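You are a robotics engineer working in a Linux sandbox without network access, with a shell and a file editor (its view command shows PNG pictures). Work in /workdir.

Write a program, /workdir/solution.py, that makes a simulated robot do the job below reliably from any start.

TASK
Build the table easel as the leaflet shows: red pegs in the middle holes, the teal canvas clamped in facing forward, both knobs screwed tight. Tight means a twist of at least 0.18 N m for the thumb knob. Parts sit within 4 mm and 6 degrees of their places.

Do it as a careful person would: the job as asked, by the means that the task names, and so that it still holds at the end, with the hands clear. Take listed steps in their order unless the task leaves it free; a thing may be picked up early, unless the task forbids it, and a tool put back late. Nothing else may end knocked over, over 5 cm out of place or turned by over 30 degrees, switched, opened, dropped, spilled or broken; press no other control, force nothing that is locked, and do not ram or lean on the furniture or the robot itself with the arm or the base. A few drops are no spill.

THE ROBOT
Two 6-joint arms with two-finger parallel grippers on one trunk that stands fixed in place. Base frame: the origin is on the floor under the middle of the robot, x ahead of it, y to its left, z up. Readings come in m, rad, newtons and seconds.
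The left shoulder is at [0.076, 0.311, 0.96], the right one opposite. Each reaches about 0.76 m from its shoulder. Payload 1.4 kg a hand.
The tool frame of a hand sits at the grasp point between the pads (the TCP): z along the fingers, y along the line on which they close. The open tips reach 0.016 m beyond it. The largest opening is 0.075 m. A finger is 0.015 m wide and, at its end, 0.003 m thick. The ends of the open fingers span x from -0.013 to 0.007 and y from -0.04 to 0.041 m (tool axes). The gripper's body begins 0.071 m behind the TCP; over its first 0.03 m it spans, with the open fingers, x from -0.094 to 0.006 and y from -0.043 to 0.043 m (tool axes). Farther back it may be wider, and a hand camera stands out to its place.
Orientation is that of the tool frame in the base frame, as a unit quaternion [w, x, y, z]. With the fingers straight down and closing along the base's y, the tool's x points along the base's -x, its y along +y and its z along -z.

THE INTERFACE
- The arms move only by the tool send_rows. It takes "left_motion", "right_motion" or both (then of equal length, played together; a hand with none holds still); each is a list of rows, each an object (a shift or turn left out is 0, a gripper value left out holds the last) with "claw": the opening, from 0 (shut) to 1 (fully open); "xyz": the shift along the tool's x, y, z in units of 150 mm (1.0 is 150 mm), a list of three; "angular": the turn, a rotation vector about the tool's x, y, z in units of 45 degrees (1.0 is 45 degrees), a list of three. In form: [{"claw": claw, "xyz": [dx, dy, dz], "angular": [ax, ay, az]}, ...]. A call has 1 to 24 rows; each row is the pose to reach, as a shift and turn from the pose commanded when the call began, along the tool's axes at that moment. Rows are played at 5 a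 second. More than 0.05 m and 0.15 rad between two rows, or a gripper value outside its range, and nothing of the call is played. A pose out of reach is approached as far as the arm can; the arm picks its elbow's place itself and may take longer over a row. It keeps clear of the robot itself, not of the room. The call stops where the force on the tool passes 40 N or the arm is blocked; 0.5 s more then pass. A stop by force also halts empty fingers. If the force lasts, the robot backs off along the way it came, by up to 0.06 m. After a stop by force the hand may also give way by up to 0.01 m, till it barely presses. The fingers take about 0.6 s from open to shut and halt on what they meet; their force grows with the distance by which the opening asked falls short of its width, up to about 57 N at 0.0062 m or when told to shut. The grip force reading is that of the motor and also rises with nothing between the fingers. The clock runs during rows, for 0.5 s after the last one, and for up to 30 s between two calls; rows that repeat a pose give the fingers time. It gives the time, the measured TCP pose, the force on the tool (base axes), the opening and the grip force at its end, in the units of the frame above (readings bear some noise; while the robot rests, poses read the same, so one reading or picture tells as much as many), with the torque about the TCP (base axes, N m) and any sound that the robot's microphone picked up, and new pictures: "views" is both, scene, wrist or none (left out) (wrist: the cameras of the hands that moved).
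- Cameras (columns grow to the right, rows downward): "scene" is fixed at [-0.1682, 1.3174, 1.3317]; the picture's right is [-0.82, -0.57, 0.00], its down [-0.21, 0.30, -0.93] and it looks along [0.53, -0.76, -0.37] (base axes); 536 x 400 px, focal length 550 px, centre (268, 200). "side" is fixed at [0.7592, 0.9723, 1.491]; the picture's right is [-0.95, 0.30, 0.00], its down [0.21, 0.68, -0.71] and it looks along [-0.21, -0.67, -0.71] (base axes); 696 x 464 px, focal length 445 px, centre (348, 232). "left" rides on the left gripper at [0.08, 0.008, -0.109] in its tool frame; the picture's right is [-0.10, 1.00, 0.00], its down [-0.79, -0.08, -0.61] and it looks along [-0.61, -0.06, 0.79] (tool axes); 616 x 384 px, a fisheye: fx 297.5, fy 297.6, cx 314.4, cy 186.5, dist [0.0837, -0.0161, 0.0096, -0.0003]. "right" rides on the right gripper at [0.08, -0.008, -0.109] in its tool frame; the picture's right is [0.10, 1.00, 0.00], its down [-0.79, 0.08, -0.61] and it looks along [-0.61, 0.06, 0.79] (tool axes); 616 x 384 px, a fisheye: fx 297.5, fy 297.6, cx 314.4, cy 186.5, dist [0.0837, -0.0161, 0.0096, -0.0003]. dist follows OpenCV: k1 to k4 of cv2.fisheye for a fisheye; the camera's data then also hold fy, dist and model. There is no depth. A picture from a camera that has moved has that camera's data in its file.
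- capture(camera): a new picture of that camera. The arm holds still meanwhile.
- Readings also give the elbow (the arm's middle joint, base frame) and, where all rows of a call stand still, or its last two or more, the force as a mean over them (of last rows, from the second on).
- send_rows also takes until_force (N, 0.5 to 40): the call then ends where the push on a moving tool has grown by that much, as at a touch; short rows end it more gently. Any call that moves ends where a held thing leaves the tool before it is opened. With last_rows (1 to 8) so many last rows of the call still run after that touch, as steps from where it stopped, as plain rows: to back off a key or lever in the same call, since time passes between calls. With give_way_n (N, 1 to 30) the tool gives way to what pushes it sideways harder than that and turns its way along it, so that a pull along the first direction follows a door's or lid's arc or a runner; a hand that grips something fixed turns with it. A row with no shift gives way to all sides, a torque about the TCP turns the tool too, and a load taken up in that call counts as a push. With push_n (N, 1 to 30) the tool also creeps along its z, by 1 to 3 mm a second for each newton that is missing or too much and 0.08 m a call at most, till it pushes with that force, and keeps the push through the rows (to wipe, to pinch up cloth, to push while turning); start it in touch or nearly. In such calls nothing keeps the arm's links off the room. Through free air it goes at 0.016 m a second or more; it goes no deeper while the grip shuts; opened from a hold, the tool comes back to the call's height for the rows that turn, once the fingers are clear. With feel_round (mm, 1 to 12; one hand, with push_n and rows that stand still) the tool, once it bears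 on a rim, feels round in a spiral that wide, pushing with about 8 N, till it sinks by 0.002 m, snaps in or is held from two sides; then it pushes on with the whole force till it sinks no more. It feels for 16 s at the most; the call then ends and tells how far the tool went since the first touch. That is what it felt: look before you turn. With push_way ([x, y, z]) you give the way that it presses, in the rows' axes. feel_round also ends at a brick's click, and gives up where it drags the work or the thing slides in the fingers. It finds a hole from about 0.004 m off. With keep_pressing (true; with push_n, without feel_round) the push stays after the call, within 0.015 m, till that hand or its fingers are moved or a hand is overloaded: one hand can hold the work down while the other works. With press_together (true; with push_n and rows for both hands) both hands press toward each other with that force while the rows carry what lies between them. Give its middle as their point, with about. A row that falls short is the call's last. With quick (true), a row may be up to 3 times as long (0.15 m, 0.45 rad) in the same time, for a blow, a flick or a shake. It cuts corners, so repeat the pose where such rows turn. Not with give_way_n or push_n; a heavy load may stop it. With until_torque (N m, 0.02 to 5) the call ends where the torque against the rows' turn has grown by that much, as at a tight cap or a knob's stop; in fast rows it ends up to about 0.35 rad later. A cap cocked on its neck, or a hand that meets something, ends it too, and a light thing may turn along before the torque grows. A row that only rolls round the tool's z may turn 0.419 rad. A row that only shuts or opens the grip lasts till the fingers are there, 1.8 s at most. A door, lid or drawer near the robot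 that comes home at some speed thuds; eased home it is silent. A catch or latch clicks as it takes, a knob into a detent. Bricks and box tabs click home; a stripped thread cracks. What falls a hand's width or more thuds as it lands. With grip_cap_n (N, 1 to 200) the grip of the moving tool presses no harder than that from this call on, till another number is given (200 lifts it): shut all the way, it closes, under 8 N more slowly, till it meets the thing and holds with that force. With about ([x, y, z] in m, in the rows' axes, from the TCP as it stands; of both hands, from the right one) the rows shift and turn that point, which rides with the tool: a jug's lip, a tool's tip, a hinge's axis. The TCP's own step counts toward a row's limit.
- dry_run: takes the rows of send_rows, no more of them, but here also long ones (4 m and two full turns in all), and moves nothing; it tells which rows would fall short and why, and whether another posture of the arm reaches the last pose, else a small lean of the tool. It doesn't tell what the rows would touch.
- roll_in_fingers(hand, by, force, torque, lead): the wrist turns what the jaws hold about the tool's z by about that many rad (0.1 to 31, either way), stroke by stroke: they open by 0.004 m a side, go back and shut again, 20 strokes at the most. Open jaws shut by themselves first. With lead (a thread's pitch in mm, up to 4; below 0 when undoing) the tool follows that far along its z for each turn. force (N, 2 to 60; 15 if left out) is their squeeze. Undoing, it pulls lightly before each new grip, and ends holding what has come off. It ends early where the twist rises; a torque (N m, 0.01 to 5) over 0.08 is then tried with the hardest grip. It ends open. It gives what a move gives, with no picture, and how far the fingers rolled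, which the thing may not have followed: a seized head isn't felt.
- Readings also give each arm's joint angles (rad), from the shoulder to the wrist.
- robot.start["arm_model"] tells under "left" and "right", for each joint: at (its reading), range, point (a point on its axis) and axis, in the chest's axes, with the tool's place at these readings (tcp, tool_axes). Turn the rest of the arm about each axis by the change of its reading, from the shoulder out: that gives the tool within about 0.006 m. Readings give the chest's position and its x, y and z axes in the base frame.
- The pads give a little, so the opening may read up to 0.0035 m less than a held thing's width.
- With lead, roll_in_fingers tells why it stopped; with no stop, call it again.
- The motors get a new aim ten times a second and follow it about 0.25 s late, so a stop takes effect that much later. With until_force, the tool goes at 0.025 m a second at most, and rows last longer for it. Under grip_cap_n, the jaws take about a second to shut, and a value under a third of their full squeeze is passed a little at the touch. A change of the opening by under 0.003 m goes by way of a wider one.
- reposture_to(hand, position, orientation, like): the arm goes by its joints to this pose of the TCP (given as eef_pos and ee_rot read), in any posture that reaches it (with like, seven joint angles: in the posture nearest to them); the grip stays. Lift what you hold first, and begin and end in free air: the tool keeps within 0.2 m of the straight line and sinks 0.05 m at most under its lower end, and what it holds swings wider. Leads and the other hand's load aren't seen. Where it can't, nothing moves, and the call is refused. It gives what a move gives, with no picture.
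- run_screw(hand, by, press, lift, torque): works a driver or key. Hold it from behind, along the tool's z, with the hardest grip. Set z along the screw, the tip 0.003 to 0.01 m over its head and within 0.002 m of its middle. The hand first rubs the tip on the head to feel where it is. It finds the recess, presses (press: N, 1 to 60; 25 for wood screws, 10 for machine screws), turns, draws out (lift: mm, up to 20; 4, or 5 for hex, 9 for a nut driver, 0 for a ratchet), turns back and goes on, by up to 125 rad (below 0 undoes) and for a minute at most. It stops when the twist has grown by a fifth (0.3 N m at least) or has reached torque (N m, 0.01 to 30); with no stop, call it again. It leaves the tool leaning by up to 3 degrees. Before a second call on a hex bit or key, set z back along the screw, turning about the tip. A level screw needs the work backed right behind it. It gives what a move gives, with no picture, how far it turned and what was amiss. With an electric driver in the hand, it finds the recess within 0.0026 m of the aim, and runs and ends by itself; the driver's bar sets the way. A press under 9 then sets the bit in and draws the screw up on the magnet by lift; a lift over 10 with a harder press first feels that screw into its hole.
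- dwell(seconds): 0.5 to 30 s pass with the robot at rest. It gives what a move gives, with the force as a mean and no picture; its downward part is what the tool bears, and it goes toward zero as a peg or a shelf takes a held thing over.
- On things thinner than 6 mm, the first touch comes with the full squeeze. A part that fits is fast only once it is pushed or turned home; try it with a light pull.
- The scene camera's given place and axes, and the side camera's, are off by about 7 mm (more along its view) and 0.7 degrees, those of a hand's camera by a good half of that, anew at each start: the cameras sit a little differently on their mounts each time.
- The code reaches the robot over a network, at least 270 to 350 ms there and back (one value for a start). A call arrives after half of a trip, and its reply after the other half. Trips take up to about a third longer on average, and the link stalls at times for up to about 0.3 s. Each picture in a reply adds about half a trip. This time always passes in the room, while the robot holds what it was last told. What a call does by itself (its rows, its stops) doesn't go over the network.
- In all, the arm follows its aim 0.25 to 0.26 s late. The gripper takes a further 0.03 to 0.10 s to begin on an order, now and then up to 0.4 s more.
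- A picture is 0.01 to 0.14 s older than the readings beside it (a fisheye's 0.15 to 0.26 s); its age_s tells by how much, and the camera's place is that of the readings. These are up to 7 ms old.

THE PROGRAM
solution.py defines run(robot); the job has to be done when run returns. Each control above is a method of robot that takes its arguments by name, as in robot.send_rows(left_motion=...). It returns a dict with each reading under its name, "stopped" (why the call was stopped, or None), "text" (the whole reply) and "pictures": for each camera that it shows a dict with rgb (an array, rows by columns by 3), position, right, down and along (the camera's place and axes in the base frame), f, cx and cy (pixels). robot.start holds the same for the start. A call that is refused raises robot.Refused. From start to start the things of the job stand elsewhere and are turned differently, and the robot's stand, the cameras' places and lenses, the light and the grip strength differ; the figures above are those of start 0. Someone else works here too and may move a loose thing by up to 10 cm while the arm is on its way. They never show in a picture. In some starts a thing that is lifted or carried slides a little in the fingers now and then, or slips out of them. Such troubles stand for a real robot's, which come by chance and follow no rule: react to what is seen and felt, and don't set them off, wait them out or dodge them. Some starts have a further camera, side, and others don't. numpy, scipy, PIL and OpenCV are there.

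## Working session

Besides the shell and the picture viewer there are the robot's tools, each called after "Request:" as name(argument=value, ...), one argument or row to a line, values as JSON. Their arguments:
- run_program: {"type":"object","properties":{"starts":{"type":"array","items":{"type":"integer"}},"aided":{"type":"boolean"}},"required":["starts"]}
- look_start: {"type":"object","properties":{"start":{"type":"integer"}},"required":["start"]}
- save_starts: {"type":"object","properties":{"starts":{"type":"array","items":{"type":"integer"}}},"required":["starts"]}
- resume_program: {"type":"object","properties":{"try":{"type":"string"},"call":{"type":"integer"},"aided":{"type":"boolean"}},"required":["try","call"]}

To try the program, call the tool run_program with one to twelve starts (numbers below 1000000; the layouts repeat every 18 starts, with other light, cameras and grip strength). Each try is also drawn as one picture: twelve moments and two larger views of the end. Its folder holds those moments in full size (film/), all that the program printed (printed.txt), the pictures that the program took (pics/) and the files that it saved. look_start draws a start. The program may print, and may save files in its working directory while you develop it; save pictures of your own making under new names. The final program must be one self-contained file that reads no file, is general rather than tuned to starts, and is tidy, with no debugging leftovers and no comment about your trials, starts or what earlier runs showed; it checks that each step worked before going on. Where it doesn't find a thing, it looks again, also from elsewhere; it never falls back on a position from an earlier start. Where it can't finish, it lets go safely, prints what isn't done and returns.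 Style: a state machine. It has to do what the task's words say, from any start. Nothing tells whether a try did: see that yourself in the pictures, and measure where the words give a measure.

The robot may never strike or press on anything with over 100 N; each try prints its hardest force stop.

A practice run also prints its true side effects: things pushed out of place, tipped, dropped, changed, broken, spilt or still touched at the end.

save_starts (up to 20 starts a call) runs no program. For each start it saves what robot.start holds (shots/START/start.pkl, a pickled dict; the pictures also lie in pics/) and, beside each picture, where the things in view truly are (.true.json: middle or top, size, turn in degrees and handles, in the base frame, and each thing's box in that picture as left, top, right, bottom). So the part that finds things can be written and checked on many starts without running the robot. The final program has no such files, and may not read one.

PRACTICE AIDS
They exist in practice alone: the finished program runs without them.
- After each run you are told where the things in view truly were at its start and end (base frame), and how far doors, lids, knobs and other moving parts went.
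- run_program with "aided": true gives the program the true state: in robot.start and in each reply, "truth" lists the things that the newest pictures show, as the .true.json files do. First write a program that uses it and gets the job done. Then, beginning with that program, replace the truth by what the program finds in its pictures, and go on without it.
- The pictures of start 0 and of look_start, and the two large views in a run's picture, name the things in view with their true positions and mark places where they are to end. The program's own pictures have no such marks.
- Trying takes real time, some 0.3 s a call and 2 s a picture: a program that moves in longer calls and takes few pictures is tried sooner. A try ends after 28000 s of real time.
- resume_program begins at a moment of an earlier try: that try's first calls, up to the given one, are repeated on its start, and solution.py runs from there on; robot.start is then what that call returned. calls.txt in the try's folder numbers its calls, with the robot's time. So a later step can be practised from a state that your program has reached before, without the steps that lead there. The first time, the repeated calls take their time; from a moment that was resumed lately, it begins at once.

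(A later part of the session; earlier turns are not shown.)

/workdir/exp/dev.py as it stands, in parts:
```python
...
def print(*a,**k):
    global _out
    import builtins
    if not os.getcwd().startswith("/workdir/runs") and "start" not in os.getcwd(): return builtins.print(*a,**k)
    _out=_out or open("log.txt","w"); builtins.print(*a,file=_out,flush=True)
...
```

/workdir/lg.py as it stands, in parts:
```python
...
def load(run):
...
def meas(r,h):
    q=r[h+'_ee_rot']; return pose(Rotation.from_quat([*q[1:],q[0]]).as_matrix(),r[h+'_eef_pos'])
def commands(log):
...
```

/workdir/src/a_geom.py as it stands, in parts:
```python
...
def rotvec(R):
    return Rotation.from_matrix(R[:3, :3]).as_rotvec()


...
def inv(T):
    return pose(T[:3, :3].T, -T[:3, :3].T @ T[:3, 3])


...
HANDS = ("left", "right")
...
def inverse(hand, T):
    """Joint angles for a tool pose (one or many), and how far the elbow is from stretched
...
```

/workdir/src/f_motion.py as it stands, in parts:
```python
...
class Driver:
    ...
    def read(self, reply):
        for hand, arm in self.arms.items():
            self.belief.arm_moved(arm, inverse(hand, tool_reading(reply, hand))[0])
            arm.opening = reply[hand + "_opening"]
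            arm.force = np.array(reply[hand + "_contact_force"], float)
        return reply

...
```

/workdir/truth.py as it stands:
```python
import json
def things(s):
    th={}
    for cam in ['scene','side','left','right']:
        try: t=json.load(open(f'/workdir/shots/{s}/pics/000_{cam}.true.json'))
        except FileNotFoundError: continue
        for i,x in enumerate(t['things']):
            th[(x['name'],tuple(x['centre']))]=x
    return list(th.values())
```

```bash
cd /workdir; cat > t1.py <<'E'
exec(open("dev.py").read())
for s in (20,21,23,25,26,28,31):
    log=load('018_start%d'%s); rows=[]; prev={}
    cmds=list(commands([x for x in log]))
    for i,h,C,r in cmds:
        name,kw,_=log[i]; q=inverse(h,meas(r,h))[0]
        nxt=log[i+1] if i+1<len(log) else None
        if name=='send_rows' and h in prev and 7<=len(kw[h+'_motion'])<=11 and 0.018<r[h+'_opening']<0.021 and nxt and nxt[0]=='capture' and meas(r,h)[2,3]>0.86:
            u=inverse(h,C)[0]; E=meas(r,h); rows.append((u-q,u-prev[h][0],u-prev[h][1],(inv(C)@E)[:3,3],rotvec(inv(C)@E),h))
        prev[h]=(q,inverse(h,C)[0])
    for hand in HANDS:
        R_=[x for x in rows if x[5]==hand]
        if len(R_)<8: continue
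        e,d,du,dp,dr=(np.array([x[k] for x in R_])*1e3 for k in range(5)); e0=e-np.median(e,0)
        ok=np.abs(e0).max(1)<14
        print(s,hand[0],ok.sum(),'sd',e[ok].std(0),'corr10',np.array([np.corrcoef(e[ok,j],np.tanh((d[ok,j]-np.median(e[:,j]))/5))[0,1] for j in range(6)])*10,'tool',dp[ok].std(0),dr[ok].std(0))
E
python3 t1.py
```

```text
21 l 27 sd [   2.0    2.6    2.7    3.5    3.4    1.9] corr10 [   4.8    4.5    5.4    4.2    1.0    1.5] tool [   1.3    0.7    0.7] [   2.3    3.6    2.3]
23 l 9 sd [   1.8    2.7    1.7    5.2    2.3    2.5] corr10 [   6.7    8.8    3.9    3.6    4.8    3.7] tool [   1.0    1.0    0.4] [   3.1    2.9    2.8]
25 l 13 sd [   1.4    3.1    3.0    4.2    2.7    2.2] corr10 [   2.4    8.3    2.4    5.7    0.4   -3.0] tool [   2.1    0.6    1.0] [   1.2    5.9    4.8]
26 l 18 sd [   2.1    4.2    2.8    5.6    2.8    2.6] corr10 [   7.2    2.5   -0.1   -3.0    1.5    2.1] tool [   1.8    1.2    0.6] [   2.8    5.1    6.8]
28 l 16 sd [   2.2    2.9    4.1    5.5    3.7    1.9] corr10 [   6.9    4.0    1.9    0.5    5.5    5.5] tool [   1.3    1.2    0.6] [   3.4    4.0    5.6]
31 l 31 sd [   2.2    4.7    3.8    5.2    2.7    2.1] corr10 [   8.2    8.2    1.1    0.8   -0.1    0.9] tool [   1.7    1.1    0.7] [   2.5    2.7    4.1]
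```

```bash
cd /workdir
for s in 26 19 22 28; do ls runs/018_start$s/film | tr '\n' ' '; echo; done; awk '/== knob4/,/ in \[/' runs/018_start26/log.txt | grep "look\|lined" | cut -c1-150 | sed 's/  */ /g'; grep -n "hold\|arrange\|grip miss\|look" runs/018_start22/log.txt | tail -5 | cut -c1-170; grep -B4 -A3 TROUBLE runs/018_start28/log.txt | cut -c1-150 | head -16
python3 - <<'E'
import cv2,glob,numpy as np
def f(s,k):
    i=cv2.imread(sorted(glob.glob('runs/018_start%d/film/*'%s))[k]); return cv2.resize(i[20:300,200:560],None,fx=1.25,fy=1.25,interpolation=cv2.INTER_CUBIC)
cv2.imwrite('tmp/a.png',np.vstack([np.hstack([f(26,-3),f(26,-2),f(26,-1)]),np.hstack([f(19,-1),f(22,-1),f(28,-1)])]))
E
```

```text
00_0s.png 01_37s.png 02_69s.png 03_115s.png 04_168s.png 05_215s.png 06_308s.png 07_401s.png 08_563s.png 09_776s.png 10_864s.png 11_992s.png 
00_0s.png 01_6s.png 02_13s.png 03_18s.png 04_23s.png 05_31s.png 06_43s.png 07_49s.png 08_61s.png 09_68s.png 10_79s.png 11_80s.png 
00_0s.png 01_22s.png 02_35s.png 03_60s.png 04_73s.png 05_93s.png 06_108s.png 07_130s.png 08_147s.png 09_183s.png 10_206s.png 11_237s.png 
00_0s.png 01_29s.png 02_61s.png 03_100s.png 04_129s.png 05_165s.png 06_218s.png 07_277s.png 08_348s.png 09_461s.png 10_573s.png 11_693s.png 
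 look l 408 foo 0.91/52 can 0.94/47 can 0.50/34 cla 0.69/150 kno 0.54/45
 look l 410 foo 0.66/63 can 0.93/44 can 0.37/33 cla 0.73/122 kno 0.53/47
 look l 414 foo 0.92/50 can 0.94/46 can 0.49/33 cla 0.70/153 kno 0.67/31
 look l 417 foo 0.98/24 lea 0.73/71 upr 0.77/34 upr 0.71/15 can 0.95/55 rai 0.23/37 kno 0.80/29
 look r 420 lea 0.46/54 upr 0.87/40 upr 0.80/54 rai 0.78/67 kno 0.56/17
 look l 422 foo 0.99/21 lea 0.72/77 upr 0.78/44 upr 0.70/34 can 0.97/54 rai 0.76/19 kno 0.79/21
 look r 423 lea 0.44/55 upr 0.72/50 upr 0.76/63 rai 0.83/64 kno 0.55/12
lined [ -0.4 -2.8 12.7 -1.3 -1.1 -0.2] bias [ 5.6 7.9 4.4 2.9 -2.2 0.2]
 look l 425 foo 0.97/21 lea 0.70/76 upr 0.79/47 upr 0.62/37 can 0.97/53 rai 0.81/17 kno 0.76/20
 look r 426 lea 0.45/56 upr 0.71/50 upr 0.78/64 rai 0.81/63 kno 0.54/11
lined [ 1.4 -2.0 12.2 -1.3 -1.2 0.0] bias [ 7.6 13.3 6.3 5.8 -3.9 0.6]
 look l 428 foo 0.94/21 lea 0.73/76 upr 0.79/48 upr 0.64/37 can 0.96/53 rai 0.76/18 kno 0.78/20
 look r 429 lea 0.44/56 upr 0.72/50 upr 0.74/63 rai 0.80/63 kno 0.49/11
lined [ 2.6 -2.2 11.8 -1.1 -1.0 0.3] bias [ 8.3 15.1 9.9 6.8 -5.1 0.7]
89:  grip miss [ -14.6   -1.1  -28.9   -0.0   -0.2   -0.2] opening 0.0002
101:    arrange(D,pl); save_state(D.robot,D,'pre_'+name); F=P.fittings(free[0],pl,seat_of(D,pl))
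103:  File "solution.py", line 2195, in arrange
104:    h,n=sliding_hold(D.planner,foot,path); print(' hold',h.arm.hand,GRASPS['foot'].index(h.grasp),n); D.slide(foot,h,path[:n]); path=path[n-1:]
107:    self.grip(foot, hold)
fetch rail 17 1 []
 stop 0.8921112644125806 [ 509.3 -192.1  740.0]
  look r 181 can 0.86/33 can 0.84/21 rai 0.99/76 kno 0.77/32
  look r 183 can 0.88/31 can 0.84/27 rai 0.97/58 kno 0.70/33
TROUBLE the right arm was stopped: stopped in row 2 (right hand): the force on the tool passed its limit at 40 N (the readings are from after the stop
fetch rail 17 1 []
 stop 0.7502417235960974 [ 493.5 -205.1  740.0]
  look r 190 can 0.88/36 can 0.92/25 rai 0.99/69 kno 0.62/32
--
  look r 199 can 0.80/26 can 0.50/39 rai 0.96/42 peg 0.91/72 peg 0.98/14 kno 0.69/21
  look r 205 can 0.90/27 can 0.65/39 rai 0.99/76 peg 0.93/73 peg 0.92/17 kno 0.70/29
fetch rail 17 28 (np.float64(1.2431301359783444), 'left', 20)
  look l 209 can 0.79/14 can 0.87/20 rai 0.27/90 peg 0.95/79 peg 1.00/6
TROUBLE the rail is not where it was
truth rail [0.584, -0.228, 0.746] 155.0 0 moved [  87.0  -24.6    0.0]
fetch rail 17 18 []
```

View /workdir/tmp/a.png

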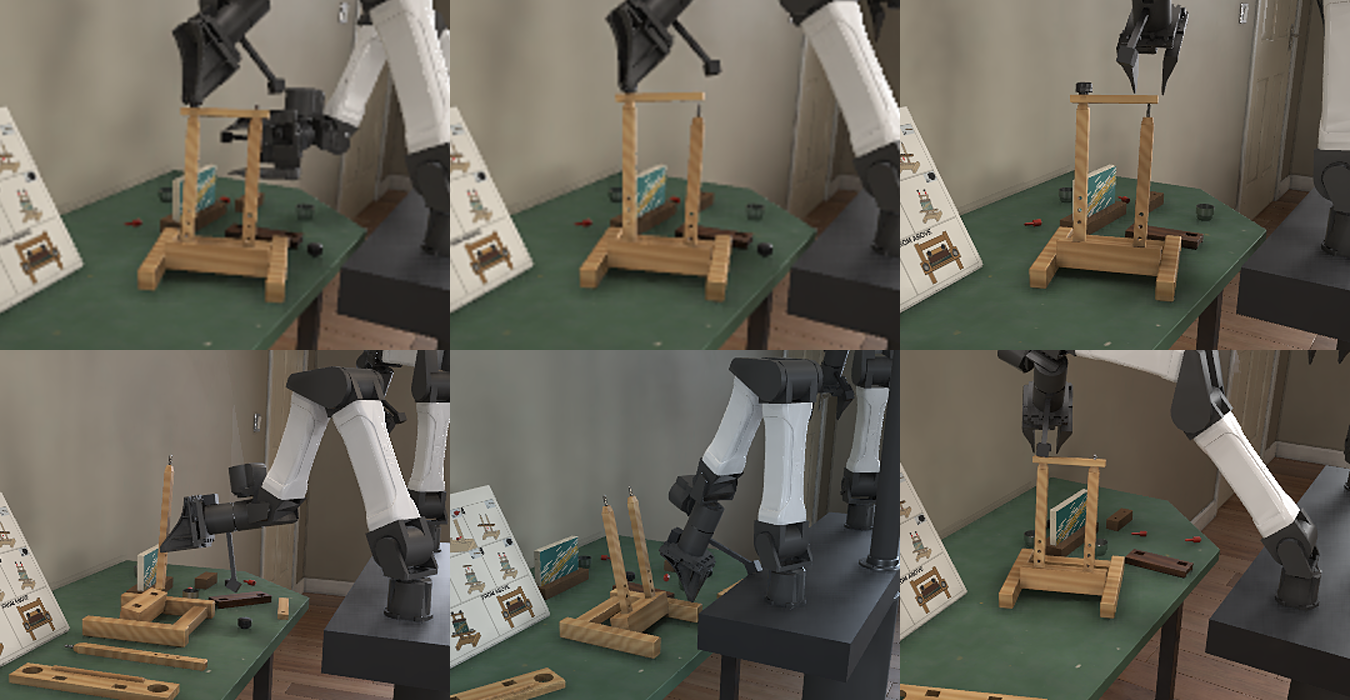

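```bash
cd /workdir; ls; wc -l src/*.py exp/*.py dev.py mock.py; cat b.sh; cat src/a_geom.py src/b_shapes.py
```

```text
b.sh
build.py
bundle.py
cad.py
cadp.py
dev.py
exp
kin0.py
lg.py
mock.py
pics
runs
shots
solution.py
src
start0
t.py
t1.py
t10.py
t11.py
t12.py
t13.py
t14.py
t2.py
t3.py
t4.py
t5.py
t6.py
t7.py
t8.py
t9.py
tmp
truth.py
view.py
   161 src/a_geom.py
   153 src/b_shapes.py
   108 src/c_parts.py
   215 src/d_vision.py
   266 src/e_belief.py
   303 src/f_motion.py
    76 src/g_survey.py
   286 src/h_plans.py
   175 src/i_stand.py
   166 src/j_hands.py
   143 src/k_fitting.py
    33 src/l_screwing.py
    74 exp/base.py
    49 exp/common.py
    49 exp/dev.py
    70 exp/e1.py
    11 exp/e10.py
    11 exp/e11.py
    74 exp/e12.py
    44 exp/e13.py
    19 exp/e2.py
    16 exp/e3.py
    15 exp/e4.py
    31 exp/e5.py
    55 exp/e6.py
    21 exp/e7.py
     7 exp/e8.py
     3 exp/e9.py
    22 exp/logger.py
    82 dev.py
    30 mock.py
  2768 total
#!/bin/bash
cd /workdir; python3 build.py src/*.py exp/logger.py exp/dev.py exp/base.py exp/$1.py
import functools
import itertools

import cv2
import numpy as np
from scipy import ndimage, sparse
from scipy.sparse.csgraph import dijkstra
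from scipy.spatial import ConvexHull
from scipy.spatial.transform import Rotation

# ---------------------------------------------------------------- rigid motions

EX, EY, EZ = np.eye(3)
rad = np.radians


def vec(*values):
    return np.array(values, float)


def unit(v):
    return np.asarray(v, float) / (np.linalg.norm(v) + 1e-12)


def norm(v):
    return float(np.linalg.norm(v))


def wrap(angle):
    return (angle + np.pi) % (2 * np.pi) - np.pi


def rotation(vector):
    return cv2.Rodrigues(np.array(vector, float))[0]


def rotvec(R):
    return Rotation.from_matrix(R[:3, :3]).as_rotvec()


def pose(R=None, p=None):
    T = np.eye(4)
    if R is not None:
        T[:3, :3] = R
    if p is not None:
        T[:3, 3] = p
    return T


def shift(x, y, z):
    return pose(p=(x, y, z))


def turn(axis, angle):
    return pose(rotation(unit(axis) * angle))


def inv(T):
    return pose(T[:3, :3].T, -T[:3, :3].T @ T[:3, 3])


def apply(T, points):
    return np.asarray(points, float) @ T[:3, :3].T + T[:3, 3]


def moved(T, offset):
    """The pose T, shifted along the base's axes."""
    return pose(T[:3, :3], T[:3, 3] + offset)


def flat(x, y, z, yaw):
    return shift(x, y, z) @ turn(EZ, yaw)


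def yaw_of(T):
    return float(np.arctan2(T[1, 0], T[0, 0]))


def frame(p, z, y):
    """A pose at p with the given z axis and its y axis as near to y as can be."""
    z = unit(z)
    x = unit(np.cross(y, z))
    return pose(np.column_stack([x, np.cross(z, x), z]), p)


def apart(A, B):
    """Distance and angle between two poses."""
    return norm(A[:3, 3] - B[:3, 3]), norm(rotvec(A[:3, :3].T @ B[:3, :3]))


def blend(A, B, s):
    R = A[:3, :3] @ rotation(rotvec(A[:3, :3].T @ B[:3, :3]) * s)
    return pose(R, A[:3, 3] + s * (B[:3, 3] - A[:3, 3]))


# ---------------------------------------------------------------- the arms' kinematics

HANDS = ("left", "right")
SIDE = {"left": 1.0, "right": -1.0}
SHOULDER_Z, UPPER_ARM, FOREARM, WRIST_LINK = 0.96, 0.264, (0.245, 0.06), 0.074
WRIST_IN_TOOL = vec(-0.044, 0.0, -0.1663)
JOINT_LOW = vec(-2.58, -1.535, 0.30, -1.535, -1.535, -2.059)
JOINT_HIGH = vec(2.58, 2.059, 3.054, 1.535, 1.535, 2.059)
TOOL_DOWN = np.diag([-1.0, 1.0, -1.0])


def arm_base(hand):
    return vec(0.06, 0.3 * SIDE[hand], SHOULDER_Z)


def axis_turns(axis, angles):
    """Rotation matrices about the x, y or z axis (0, 1, 2) for an array of angles."""
    R = np.zeros(np.shape(angles) + (3, 3))
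    i, j = (axis + 1) % 3, (axis + 2) % 3
    R[..., axis, axis] = 1
    R[..., i, i] = R[..., j, j] = np.cos(angles)
    R[..., j, i], R[..., i, j] = np.sin(angles), -np.sin(angles)
    return R


def forward(hand, q, links=False):
    """The tool's pose at these joint angles (one set or many); with links, also the joints'
    places and axes."""
    steps = ((0, 0, 0), (0.02, 0, 0), (0, 0, UPPER_ARM), (FOREARM[0], 0, FOREARM[1]),
             (0, 0, -WRIST_LINK), (0, 0, 0))
    angles = q - vec(0, 0, np.pi / 2, np.pi / 2, 0, 0)
    R, p, places, ways = axis_turns(2, 0 * angles[..., 0]), arm_base(hand), [], []
    for k, (axis, step) in enumerate(zip((2, 1, 1, 1, 0, 2), steps)):
        p = p + R @ step
        places.append(p)
        ways.append(R[..., axis])
        R = R @ axis_turns(axis, angles[..., k])
    T = np.zeros(R.shape[:-2] + (4, 4))
    T[..., :3, :3] = R @ TOOL_DOWN
    T[..., :3, 3], T[..., 3, 3] = p - T[..., :3, :3] @ WRIST_IN_TOOL, 1
    return (T, np.stack(places, -2), np.stack(ways, -2)) if links else T


def inverse(hand, T):
    """Joint angles for a tool pose (one or many), and how far the elbow is from stretched
    (below 0: out of reach)."""
    x, y, z = np.moveaxis(T[..., :3, :3] @ WRIST_IN_TOOL + T[..., :3, 3] - arm_base(hand), -1, 0)
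    q0 = np.arctan2(y, x)
    M = axis_turns(2, -q0) @ T[..., :3, :3] @ TOOL_DOWN
    pitch = np.arctan2(M[..., 0, 2], M[..., 2, 2])
    q4 = -np.arcsin(np.clip(M[..., 1, 2], -1, 1))
    q5 = np.arctan2(M[..., 1, 0], M[..., 1, 1])
    r = np.hypot(x, y) - 0.02 + WRIST_LINK * np.sin(pitch)
    h = z + WRIST_LINK * np.cos(pitch)
    fore, kink = np.hypot(*FOREARM), np.arctan2(FOREARM[1], FOREARM[0])
    cos_bend = (r * r + h * h - UPPER_ARM ** 2 - fore ** 2) / (2 * UPPER_ARM * fore)
    bend = np.arccos(np.clip(cos_bend, -1, 1))
    q1 = np.arctan2(r, h) - np.arctan2(fore * np.sin(bend), UPPER_ARM + fore * np.cos(bend))
    q2 = bend + kink
    q = np.stack([q0, q1, q2, wrap(pitch - q1 - q2 + np.pi), q4, q5], -1)
    return q, bend - np.maximum(cos_bend - 1, 0)


def joint_room(q):
    """How far the joints keep from their limits."""
    return np.minimum(q - JOINT_LOW, JOINT_HIGH - q).min(-1)
from a_geom import *

# ---------------------------------------------------------------- shapes: convex solids and their edges

EDGE_STEP = 0.0015


class Solid:
    """A convex solid given by its corners."""

    def __init__(self, corners):
        self.corners = np.array(corners, float)
        hull = ConvexHull(self.corners)
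        _, first, face = np.unique(np.round(hull.equations, 5) + 0.0, axis=0,
                                   return_index=True, return_inverse=True)
        self.planes, face = hull.equations[first], face.ravel()
        self.middle = self.corners.mean(0)
        self.radius = np.linalg.norm(self.corners - self.middle, axis=1).max()
        self.edges = []
        for i, (simplex, neighbours) in enumerate(zip(hull.simplices, hull.neighbors)):
            for k, j in enumerate(neighbours):
                if j > i and face[i] != face[j]:
                    a, b = self.corners[np.delete(simplex, k)]
                    self.edges.append((a, b, self.planes[face[i], :3], self.planes[face[j], :3]))

    def depth(self, points):
        """About how far the points lie outside (below 0: inside)."""
        return (points @ self.planes[:, :3].T + self.planes[:, 3]).max(-1)

    def hides(self, eye, points, grown):
        """Which points this solid, grown by so much, hides from the eye."""
        rays = points - eye
        length = np.linalg.norm(rays, axis=1)
        toward = self.middle - eye
        along = np.clip(rays @ toward / length, 0, length)
        near = np.flatnonzero(toward @ toward - 2 * along * (rays @ toward / length) + along ** 2
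                              < (self.radius + 2 * abs(grown)) ** 2)
        hidden = np.zeros(len(points), bool)
        if len(near):
            start = self.planes[:, :3] @ eye + self.planes[:, 3] - grown
            slope = rays[near] @ self.planes[:, :3].T
            slope[np.abs(slope) < 1e-12] = 1e-12
            t = -start / slope
            enter = np.where(slope < 0, t, 0.0).max(1)
            hidden[near] = enter < np.minimum(np.where(slope > 0, t, 1.0).min(1), 1.0)
        return hidden


def box(x0, x1, y0, y1, z0, z1):
    return np.array([(x, y, z) for x in (x0, x1) for y in (y0, y1) for z in (z0, z1)], float)


def slab(width, depth, z0, z1, x=0.0, y=0.0):
    return box(x - width / 2, x + width / 2, y - depth / 2, y + depth / 2, z0, z1)


def circle(radius, z, x=0.0, y=0.0, sides=20):
    a = np.arange(sides) * 2 * np.pi / sides
    radius = radius * 2 / (1 + np.cos(np.pi / sides))
    return np.column_stack([x + radius * np.cos(a), y + radius * np.sin(a), np.full(sides, z)])


def turned(*profile):
    """A solid of revolution about z from (radius, z) pairs."""
    return np.vstack([circle(r, z) for r, z in profile])


def oblong(width, depth, z, x=0.0, y=0.0):
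    return np.array([(x + a * width / 2, y + b * depth / 2, z)
                     for a, b in ((-1, -1), (1, -1), (1, 1), (-1, 1))])


class Shape:
    """Convex solids with edges rounded by the bevel, plus the rims of holes as (outline, normal
    of the face that they lie in).
    """

    def __init__(self, solids, rims=(), crease=rad(25), bevel=0.0):
        self.bevel, self.rims = bevel, rims
        self.solids = [Solid(corners) for corners in solids]
        self.corners = np.vstack([s.corners for s in self.solids])
        self.middle = (self.corners.min(0) + self.corners.max(0)) / 2
        self.radius = np.linalg.norm(self.corners - self.middle, axis=1).max()
        lines = [(a, b, n1, n2, n1 @ n2 < np.cos(crease), False)
                 for s in self.solids for a, b, n1, n2 in s.edges]
        for outline, normal in rims:
            lines += [(a, b, normal, unit(outline.mean(0) - (a + b) / 2), True, True)
                      for a, b in zip(outline, np.roll(outline, -1, 0))]
        rows = []
        for a, b, n1, n2, sharp, rim in lines:
            n = max(1, int(round(norm(b - a) / EDGE_STEP)))
            for s in (np.arange(n) + 0.5) / n:
                rows.append(np.r_[a + s * (b - a), unit(b - a), n1, n2, sharp, rim, norm(b - a) / n])
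        rows = np.array(rows)
        self.outer = np.ones(len(rows), bool)
        for face, other in ((rows[:, 6:9], rows[:, 9:12]), (rows[:, 9:12], rows[:, 6:9])):
            inward = face * (face * other).sum(1, keepdims=True) - other
            inward /= np.linalg.norm(inward, axis=1, keepdims=True) + 1e-9
            self.outer &= self.depth(rows[:, 0:3] + 2e-5 * face + 3e-4 * inward) > 0
        self.outer |= rows[:, 13] > 0
        rows = rows[self.outer]
        self.points, self.tangents = rows[:, 0:3], rows[:, 3:6]
        self.normals = rows[:, 6:9], rows[:, 9:12]
        self.sharp, self.rim, self.spacing = rows[:, 12] > 0, rows[:, 13] > 0, rows[:, 14]
        self.lots = np.arange(len(rows)) * 0.6180339887 % 1.0
        self.probes = np.vstack([self.corners, self.points[~self.rim][::3]])
        self.half = self.corners.max(0) - self.middle

    def depth(self, points):
        return np.min([s.depth(points) for s in self.solids], axis=0)

    def gap(self, points, most):
        """How far the points lie outside the shape, up to most."""
        gaps = np.full(points.shape[:-1], most)
        near = (np.abs(points - self.middle) < self.half + most).all(-1)
        if near.any():
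            gaps[near] = np.minimum(self.depth(points[near]), most)
        return gaps

    def hides(self, eye, points, grown=0.0):
        hidden = np.zeros(len(points), bool)
        for solid in self.solids:
            hidden |= solid.hides(eye, points, grown)
        return hidden

    def edges_seen_from(self, eye):
        """The edge samples that face the eye: their numbers, where they appear, the way out of
        the solid there, and whether they lie on its contour."""
        first, second = self.normals
        a, b = (((eye - self.points) * n).sum(1, keepdims=True) for n in self.normals)
        contour = ((a > 0) != (b > 0))[:, 0] & ~self.rim
        k = np.flatnonzero(contour | self.sharp & (a > 0)[:, 0])
        first, second, a, b = first[k], second[k], a[k], b[k]
        outward = np.where(((a > 0) != (b > 0)), first * np.abs(b) + second * np.abs(a), first + second)
        outward /= np.linalg.norm(outward, axis=1, keepdims=True)
        corner = (first + second) / np.maximum(1 + (first * second).sum(1, keepdims=True), 0.5)
        points = self.points[k] + self.bevel * (outward - corner) * ~self.rim[k, None]
        return k, points, np.where(self.rim[k, None], second, outward), contour[k]


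def shape_gap(moving, poses, still, T, most):
    """The gap, up to most, between a shape at each of many poses and another shape at T."""
    gaps = np.full(len(poses), most)
    poses = inv(T) @ poses
    R, p = poses[:, :3, :3], poses[:, :3, 3]
    offset = R @ moving.middle + p - still.middle
    near = (np.abs(offset) < still.half + np.abs(R) @ moving.half + most).all(1)
    near &= (np.abs(offset[:, None] @ R)[:, 0] < moving.half + still.half @ np.abs(R) + most).all(1)
    if near.any():
        R, p = R[near], p[near, None]
        gaps[near] = np.minimum(still.gap(moving.probes @ R.transpose(0, 2, 1) + p, most).min(1),
                                moving.gap((still.probes - p) @ R, most).min(1))
    return gaps
```

```bash
cd /workdir; cat src/c_parts.py
```

```text
from b_shapes import *

# ---------------------------------------------------------------- the parts, in metres

TABLE_Z = 0.74
LEAN = rad(12)
POST_X = 0.05
POST_LENGTH, STUD_END, MIDDLE_HOLE = 0.2455, 0.267, 0.070
MORTISE_DEPTH = 0.0378
CUP_X = 0.106

# The top of the foot's cross bar, with z along the uprights and y to the back.
BAR = shift(0, -0.0132, 0.0548) @ turn(EX, -LEAN)
ON_SIDE = turn(EX, np.pi / 2)
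BOTH = (-1, 1)

SHAPES = {
    "foot": Shape(
        [slab(0.028, 0.205, 0, 0.034, x=s * 0.099) for s in BOTH]
        + [slab(0.174, 0.030, 0.007, 0.027, y=0.0776), apply(BAR, slab(0.170, 0.038, -0.044, 0))],
        [(apply(BAR, oblong(0.0204, 0.0144, 0, s * POST_X)), BAR[:3, 2]) for s in BOTH]),
    "upright": Shape(
        [slab(0.020, 0.014, 0, 0.234),
         np.vstack([oblong(0.020, 0.014, 0.234), oblong(0.012, 0.0075, POST_LENGTH)]),
         turned((0.0026, POST_LENGTH), (0.0026, STUD_END - 0.003), (0.0008, STUD_END))],
        [(apply(shift(0, 0, MIDDLE_HOLE + k * 0.02) @ ON_SIDE, circle(0.0033, s * 0.007, sides=12)),
          -s * EY) for s in BOTH for k in (-1, 0, 1)]),
    "peg": Shape([turned((0.007, 0), (0.007, 0.016)),
                  turned((0.0015, -0.02), (0.0029, -0.016), (0.0029, 0))]),
    "ledge": Shape(
        [slab(0.262, 0.058, 0, 0.014), slab(0.152, 0.005, 0.014, 0.020, y=-0.020)],
        [(oblong(0.0213, 0.015, 0.014, s * POST_X, 0.014), EZ) for s in BOTH]
        + [(circle(0.0165, 0.014, s * CUP_X, -0.001, 32), EZ) for s in BOTH]),
    "canvas": Shape([slab(0.152, 0.016, 0, 0.102)]),
    "clamp": Shape(
        [slab(0.140, 0.048, 0.004, 0.017), slab(0.140, 0.005, 0, 0.004, y=-0.0215)],
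        [(oblong(0.021, 0.015, 0.017, s * POST_X, 0.009), EZ) for s in BOTH]),
    "rail": Shape([slab(0.140, 0.022, 0, 0.012)],
                  [(circle(0.0036, 0.012, s * POST_X, 0, 12), EZ) for s in BOTH]),
    "knob": Shape([turned((0.0078, 0), (0.0078, 0.005)),
                   turned((0.0136, 0.005), (0.0136, 0.018), (0.010, 0.020))]),
    "cup": Shape([turned((0.0125, 0), (0.0145, 0.003), (0.0145, 0.013)),
                  turned((0.019, 0.013), (0.019, 0.028))]),
    "peg block": Shape([slab(0.084, 0.032, 0, 0.026)]),
    "canvas block": Shape([slab(0.176, 0.060, 0, 0.026)]),
    "leaflet": Shape([[(s * 0.21, y, z) for s in BOTH
                       for y, z in ((-0.0965, 0), (0.045, 0.265), (0.048, 0.263), (-0.093, 0))]]),
}

# How each part lies on the table, and the turns about its z axis that leave it the same.
LYING = {kind: np.eye(4) for kind in SHAPES}
LYING.update(upright=shift(0, 0, 0.007) @ ON_SIDE, peg=shift(0, 0, 0.007) @ ON_SIDE)
SYMMETRY = {"upright": 2, "rail": 2, "peg": 24, "knob": 24, "cup": 24}
SPINS = {kind: np.array([turn(EZ, 2 * np.pi * k / SYMMETRY.get(kind, 1))
                         for k in range(SYMMETRY.get(kind, 1))]) for kind in SHAPES}
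ROUND = ("peg", "knob", "cup")


class Place:
    """Where a part belongs, in the foot's frame. It goes in along its own -z, and first meets
    the easel at the distance entry from there."""

    def __init__(self, kind, x, y, z, entry, turned_by=np.eye(4)):
        self.kind, self.entry = kind, entry
        self.local = BAR @ shift(x, y, z - MORTISE_DEPTH) @ turned_by
        self.body = None


def leaflet_steps():
    """The places in the leaflet's order, step by step."""
    shelf = MIDDLE_HOLE + 0.021
    return [[Place("upright", s * POST_X, 0, 0, MORTISE_DEPTH) for s in BOTH],
            [Place("peg", s * POST_X, -0.007, MIDDLE_HOLE, 0.020, ON_SIDE) for s in BOTH],
            [Place("ledge", 0, -0.014, shelf - 0.014, STUD_END - shelf + 0.014)],
            [Place("canvas", 0, -0.016, shelf, 0.006)],
            [Place("clamp", 0, -0.009, shelf + 0.098, STUD_END - shelf - 0.098)],
            [Place("rail", 0, 0, POST_LENGTH, STUD_END - POST_LENGTH)],
            [Place("knob", s * POST_X, 0, POST_LENGTH + 0.012, STUD_END - POST_LENGTH - 0.012)
             for s in BOTH],
            [Place("cup", s * CUP_X, -0.015, shelf - 0.014, 0.014) for s in BOTH]]


# A finger by its cross-sections: level along the tool's z, thickness, back edge.
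FINGER_LEVELS = ((0.0154, 0.0024, -0.0067), (-0.0117, 0.0073, -0.0266),
                 (-0.0494, 0.023, -0.075), (-0.062, 0.0231, -0.090))
FINGER_FRONT, FULL_OPENING = 0.006, 0.0749


def finger_shape(side):
    a, b, c, d = (np.array([(FINGER_FRONT, 0, z), (FINGER_FRONT, side * thick, z), (back, 0, z),
                            (back, side * 0.002, z)]) for z, thick, back in FINGER_LEVELS)
    return Shape([np.vstack([a, b]), np.vstack([b, c, d])], crease=np.pi)


FINGERS = {side: finger_shape(side) for side in BOTH}
PALM = Shape([box(-0.094, 0.007, -0.048, 0.048, -0.105, -0.063),
              turned((0.033, -0.20), (0.033, -0.105))[::2] + vec(-0.044, 0, 0)])
CAMERA = Shape([np.vstack([box(0.073, 0.087, -0.024, 0.024, -0.128, -0.091),
                           box(0.062, 0.098, -0.024, 0.024, -0.116, -0.103)]),
                box(0.0, 0.07, -0.014, 0.014, -0.122, -0.102)])
TRUNK = Shape([box(-0.12, 0.13, -0.40, 0.40, 0.80, 0.94)])


@functools.cache
def jaws(opening):
    """Both fingers as one shape, at an opening in whole millimetres."""
    return Shape([solid.corners + s * opening / 2000 * EY
                  for s in BOTH for solid in FINGERS[s].solids], crease=np.pi)
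```

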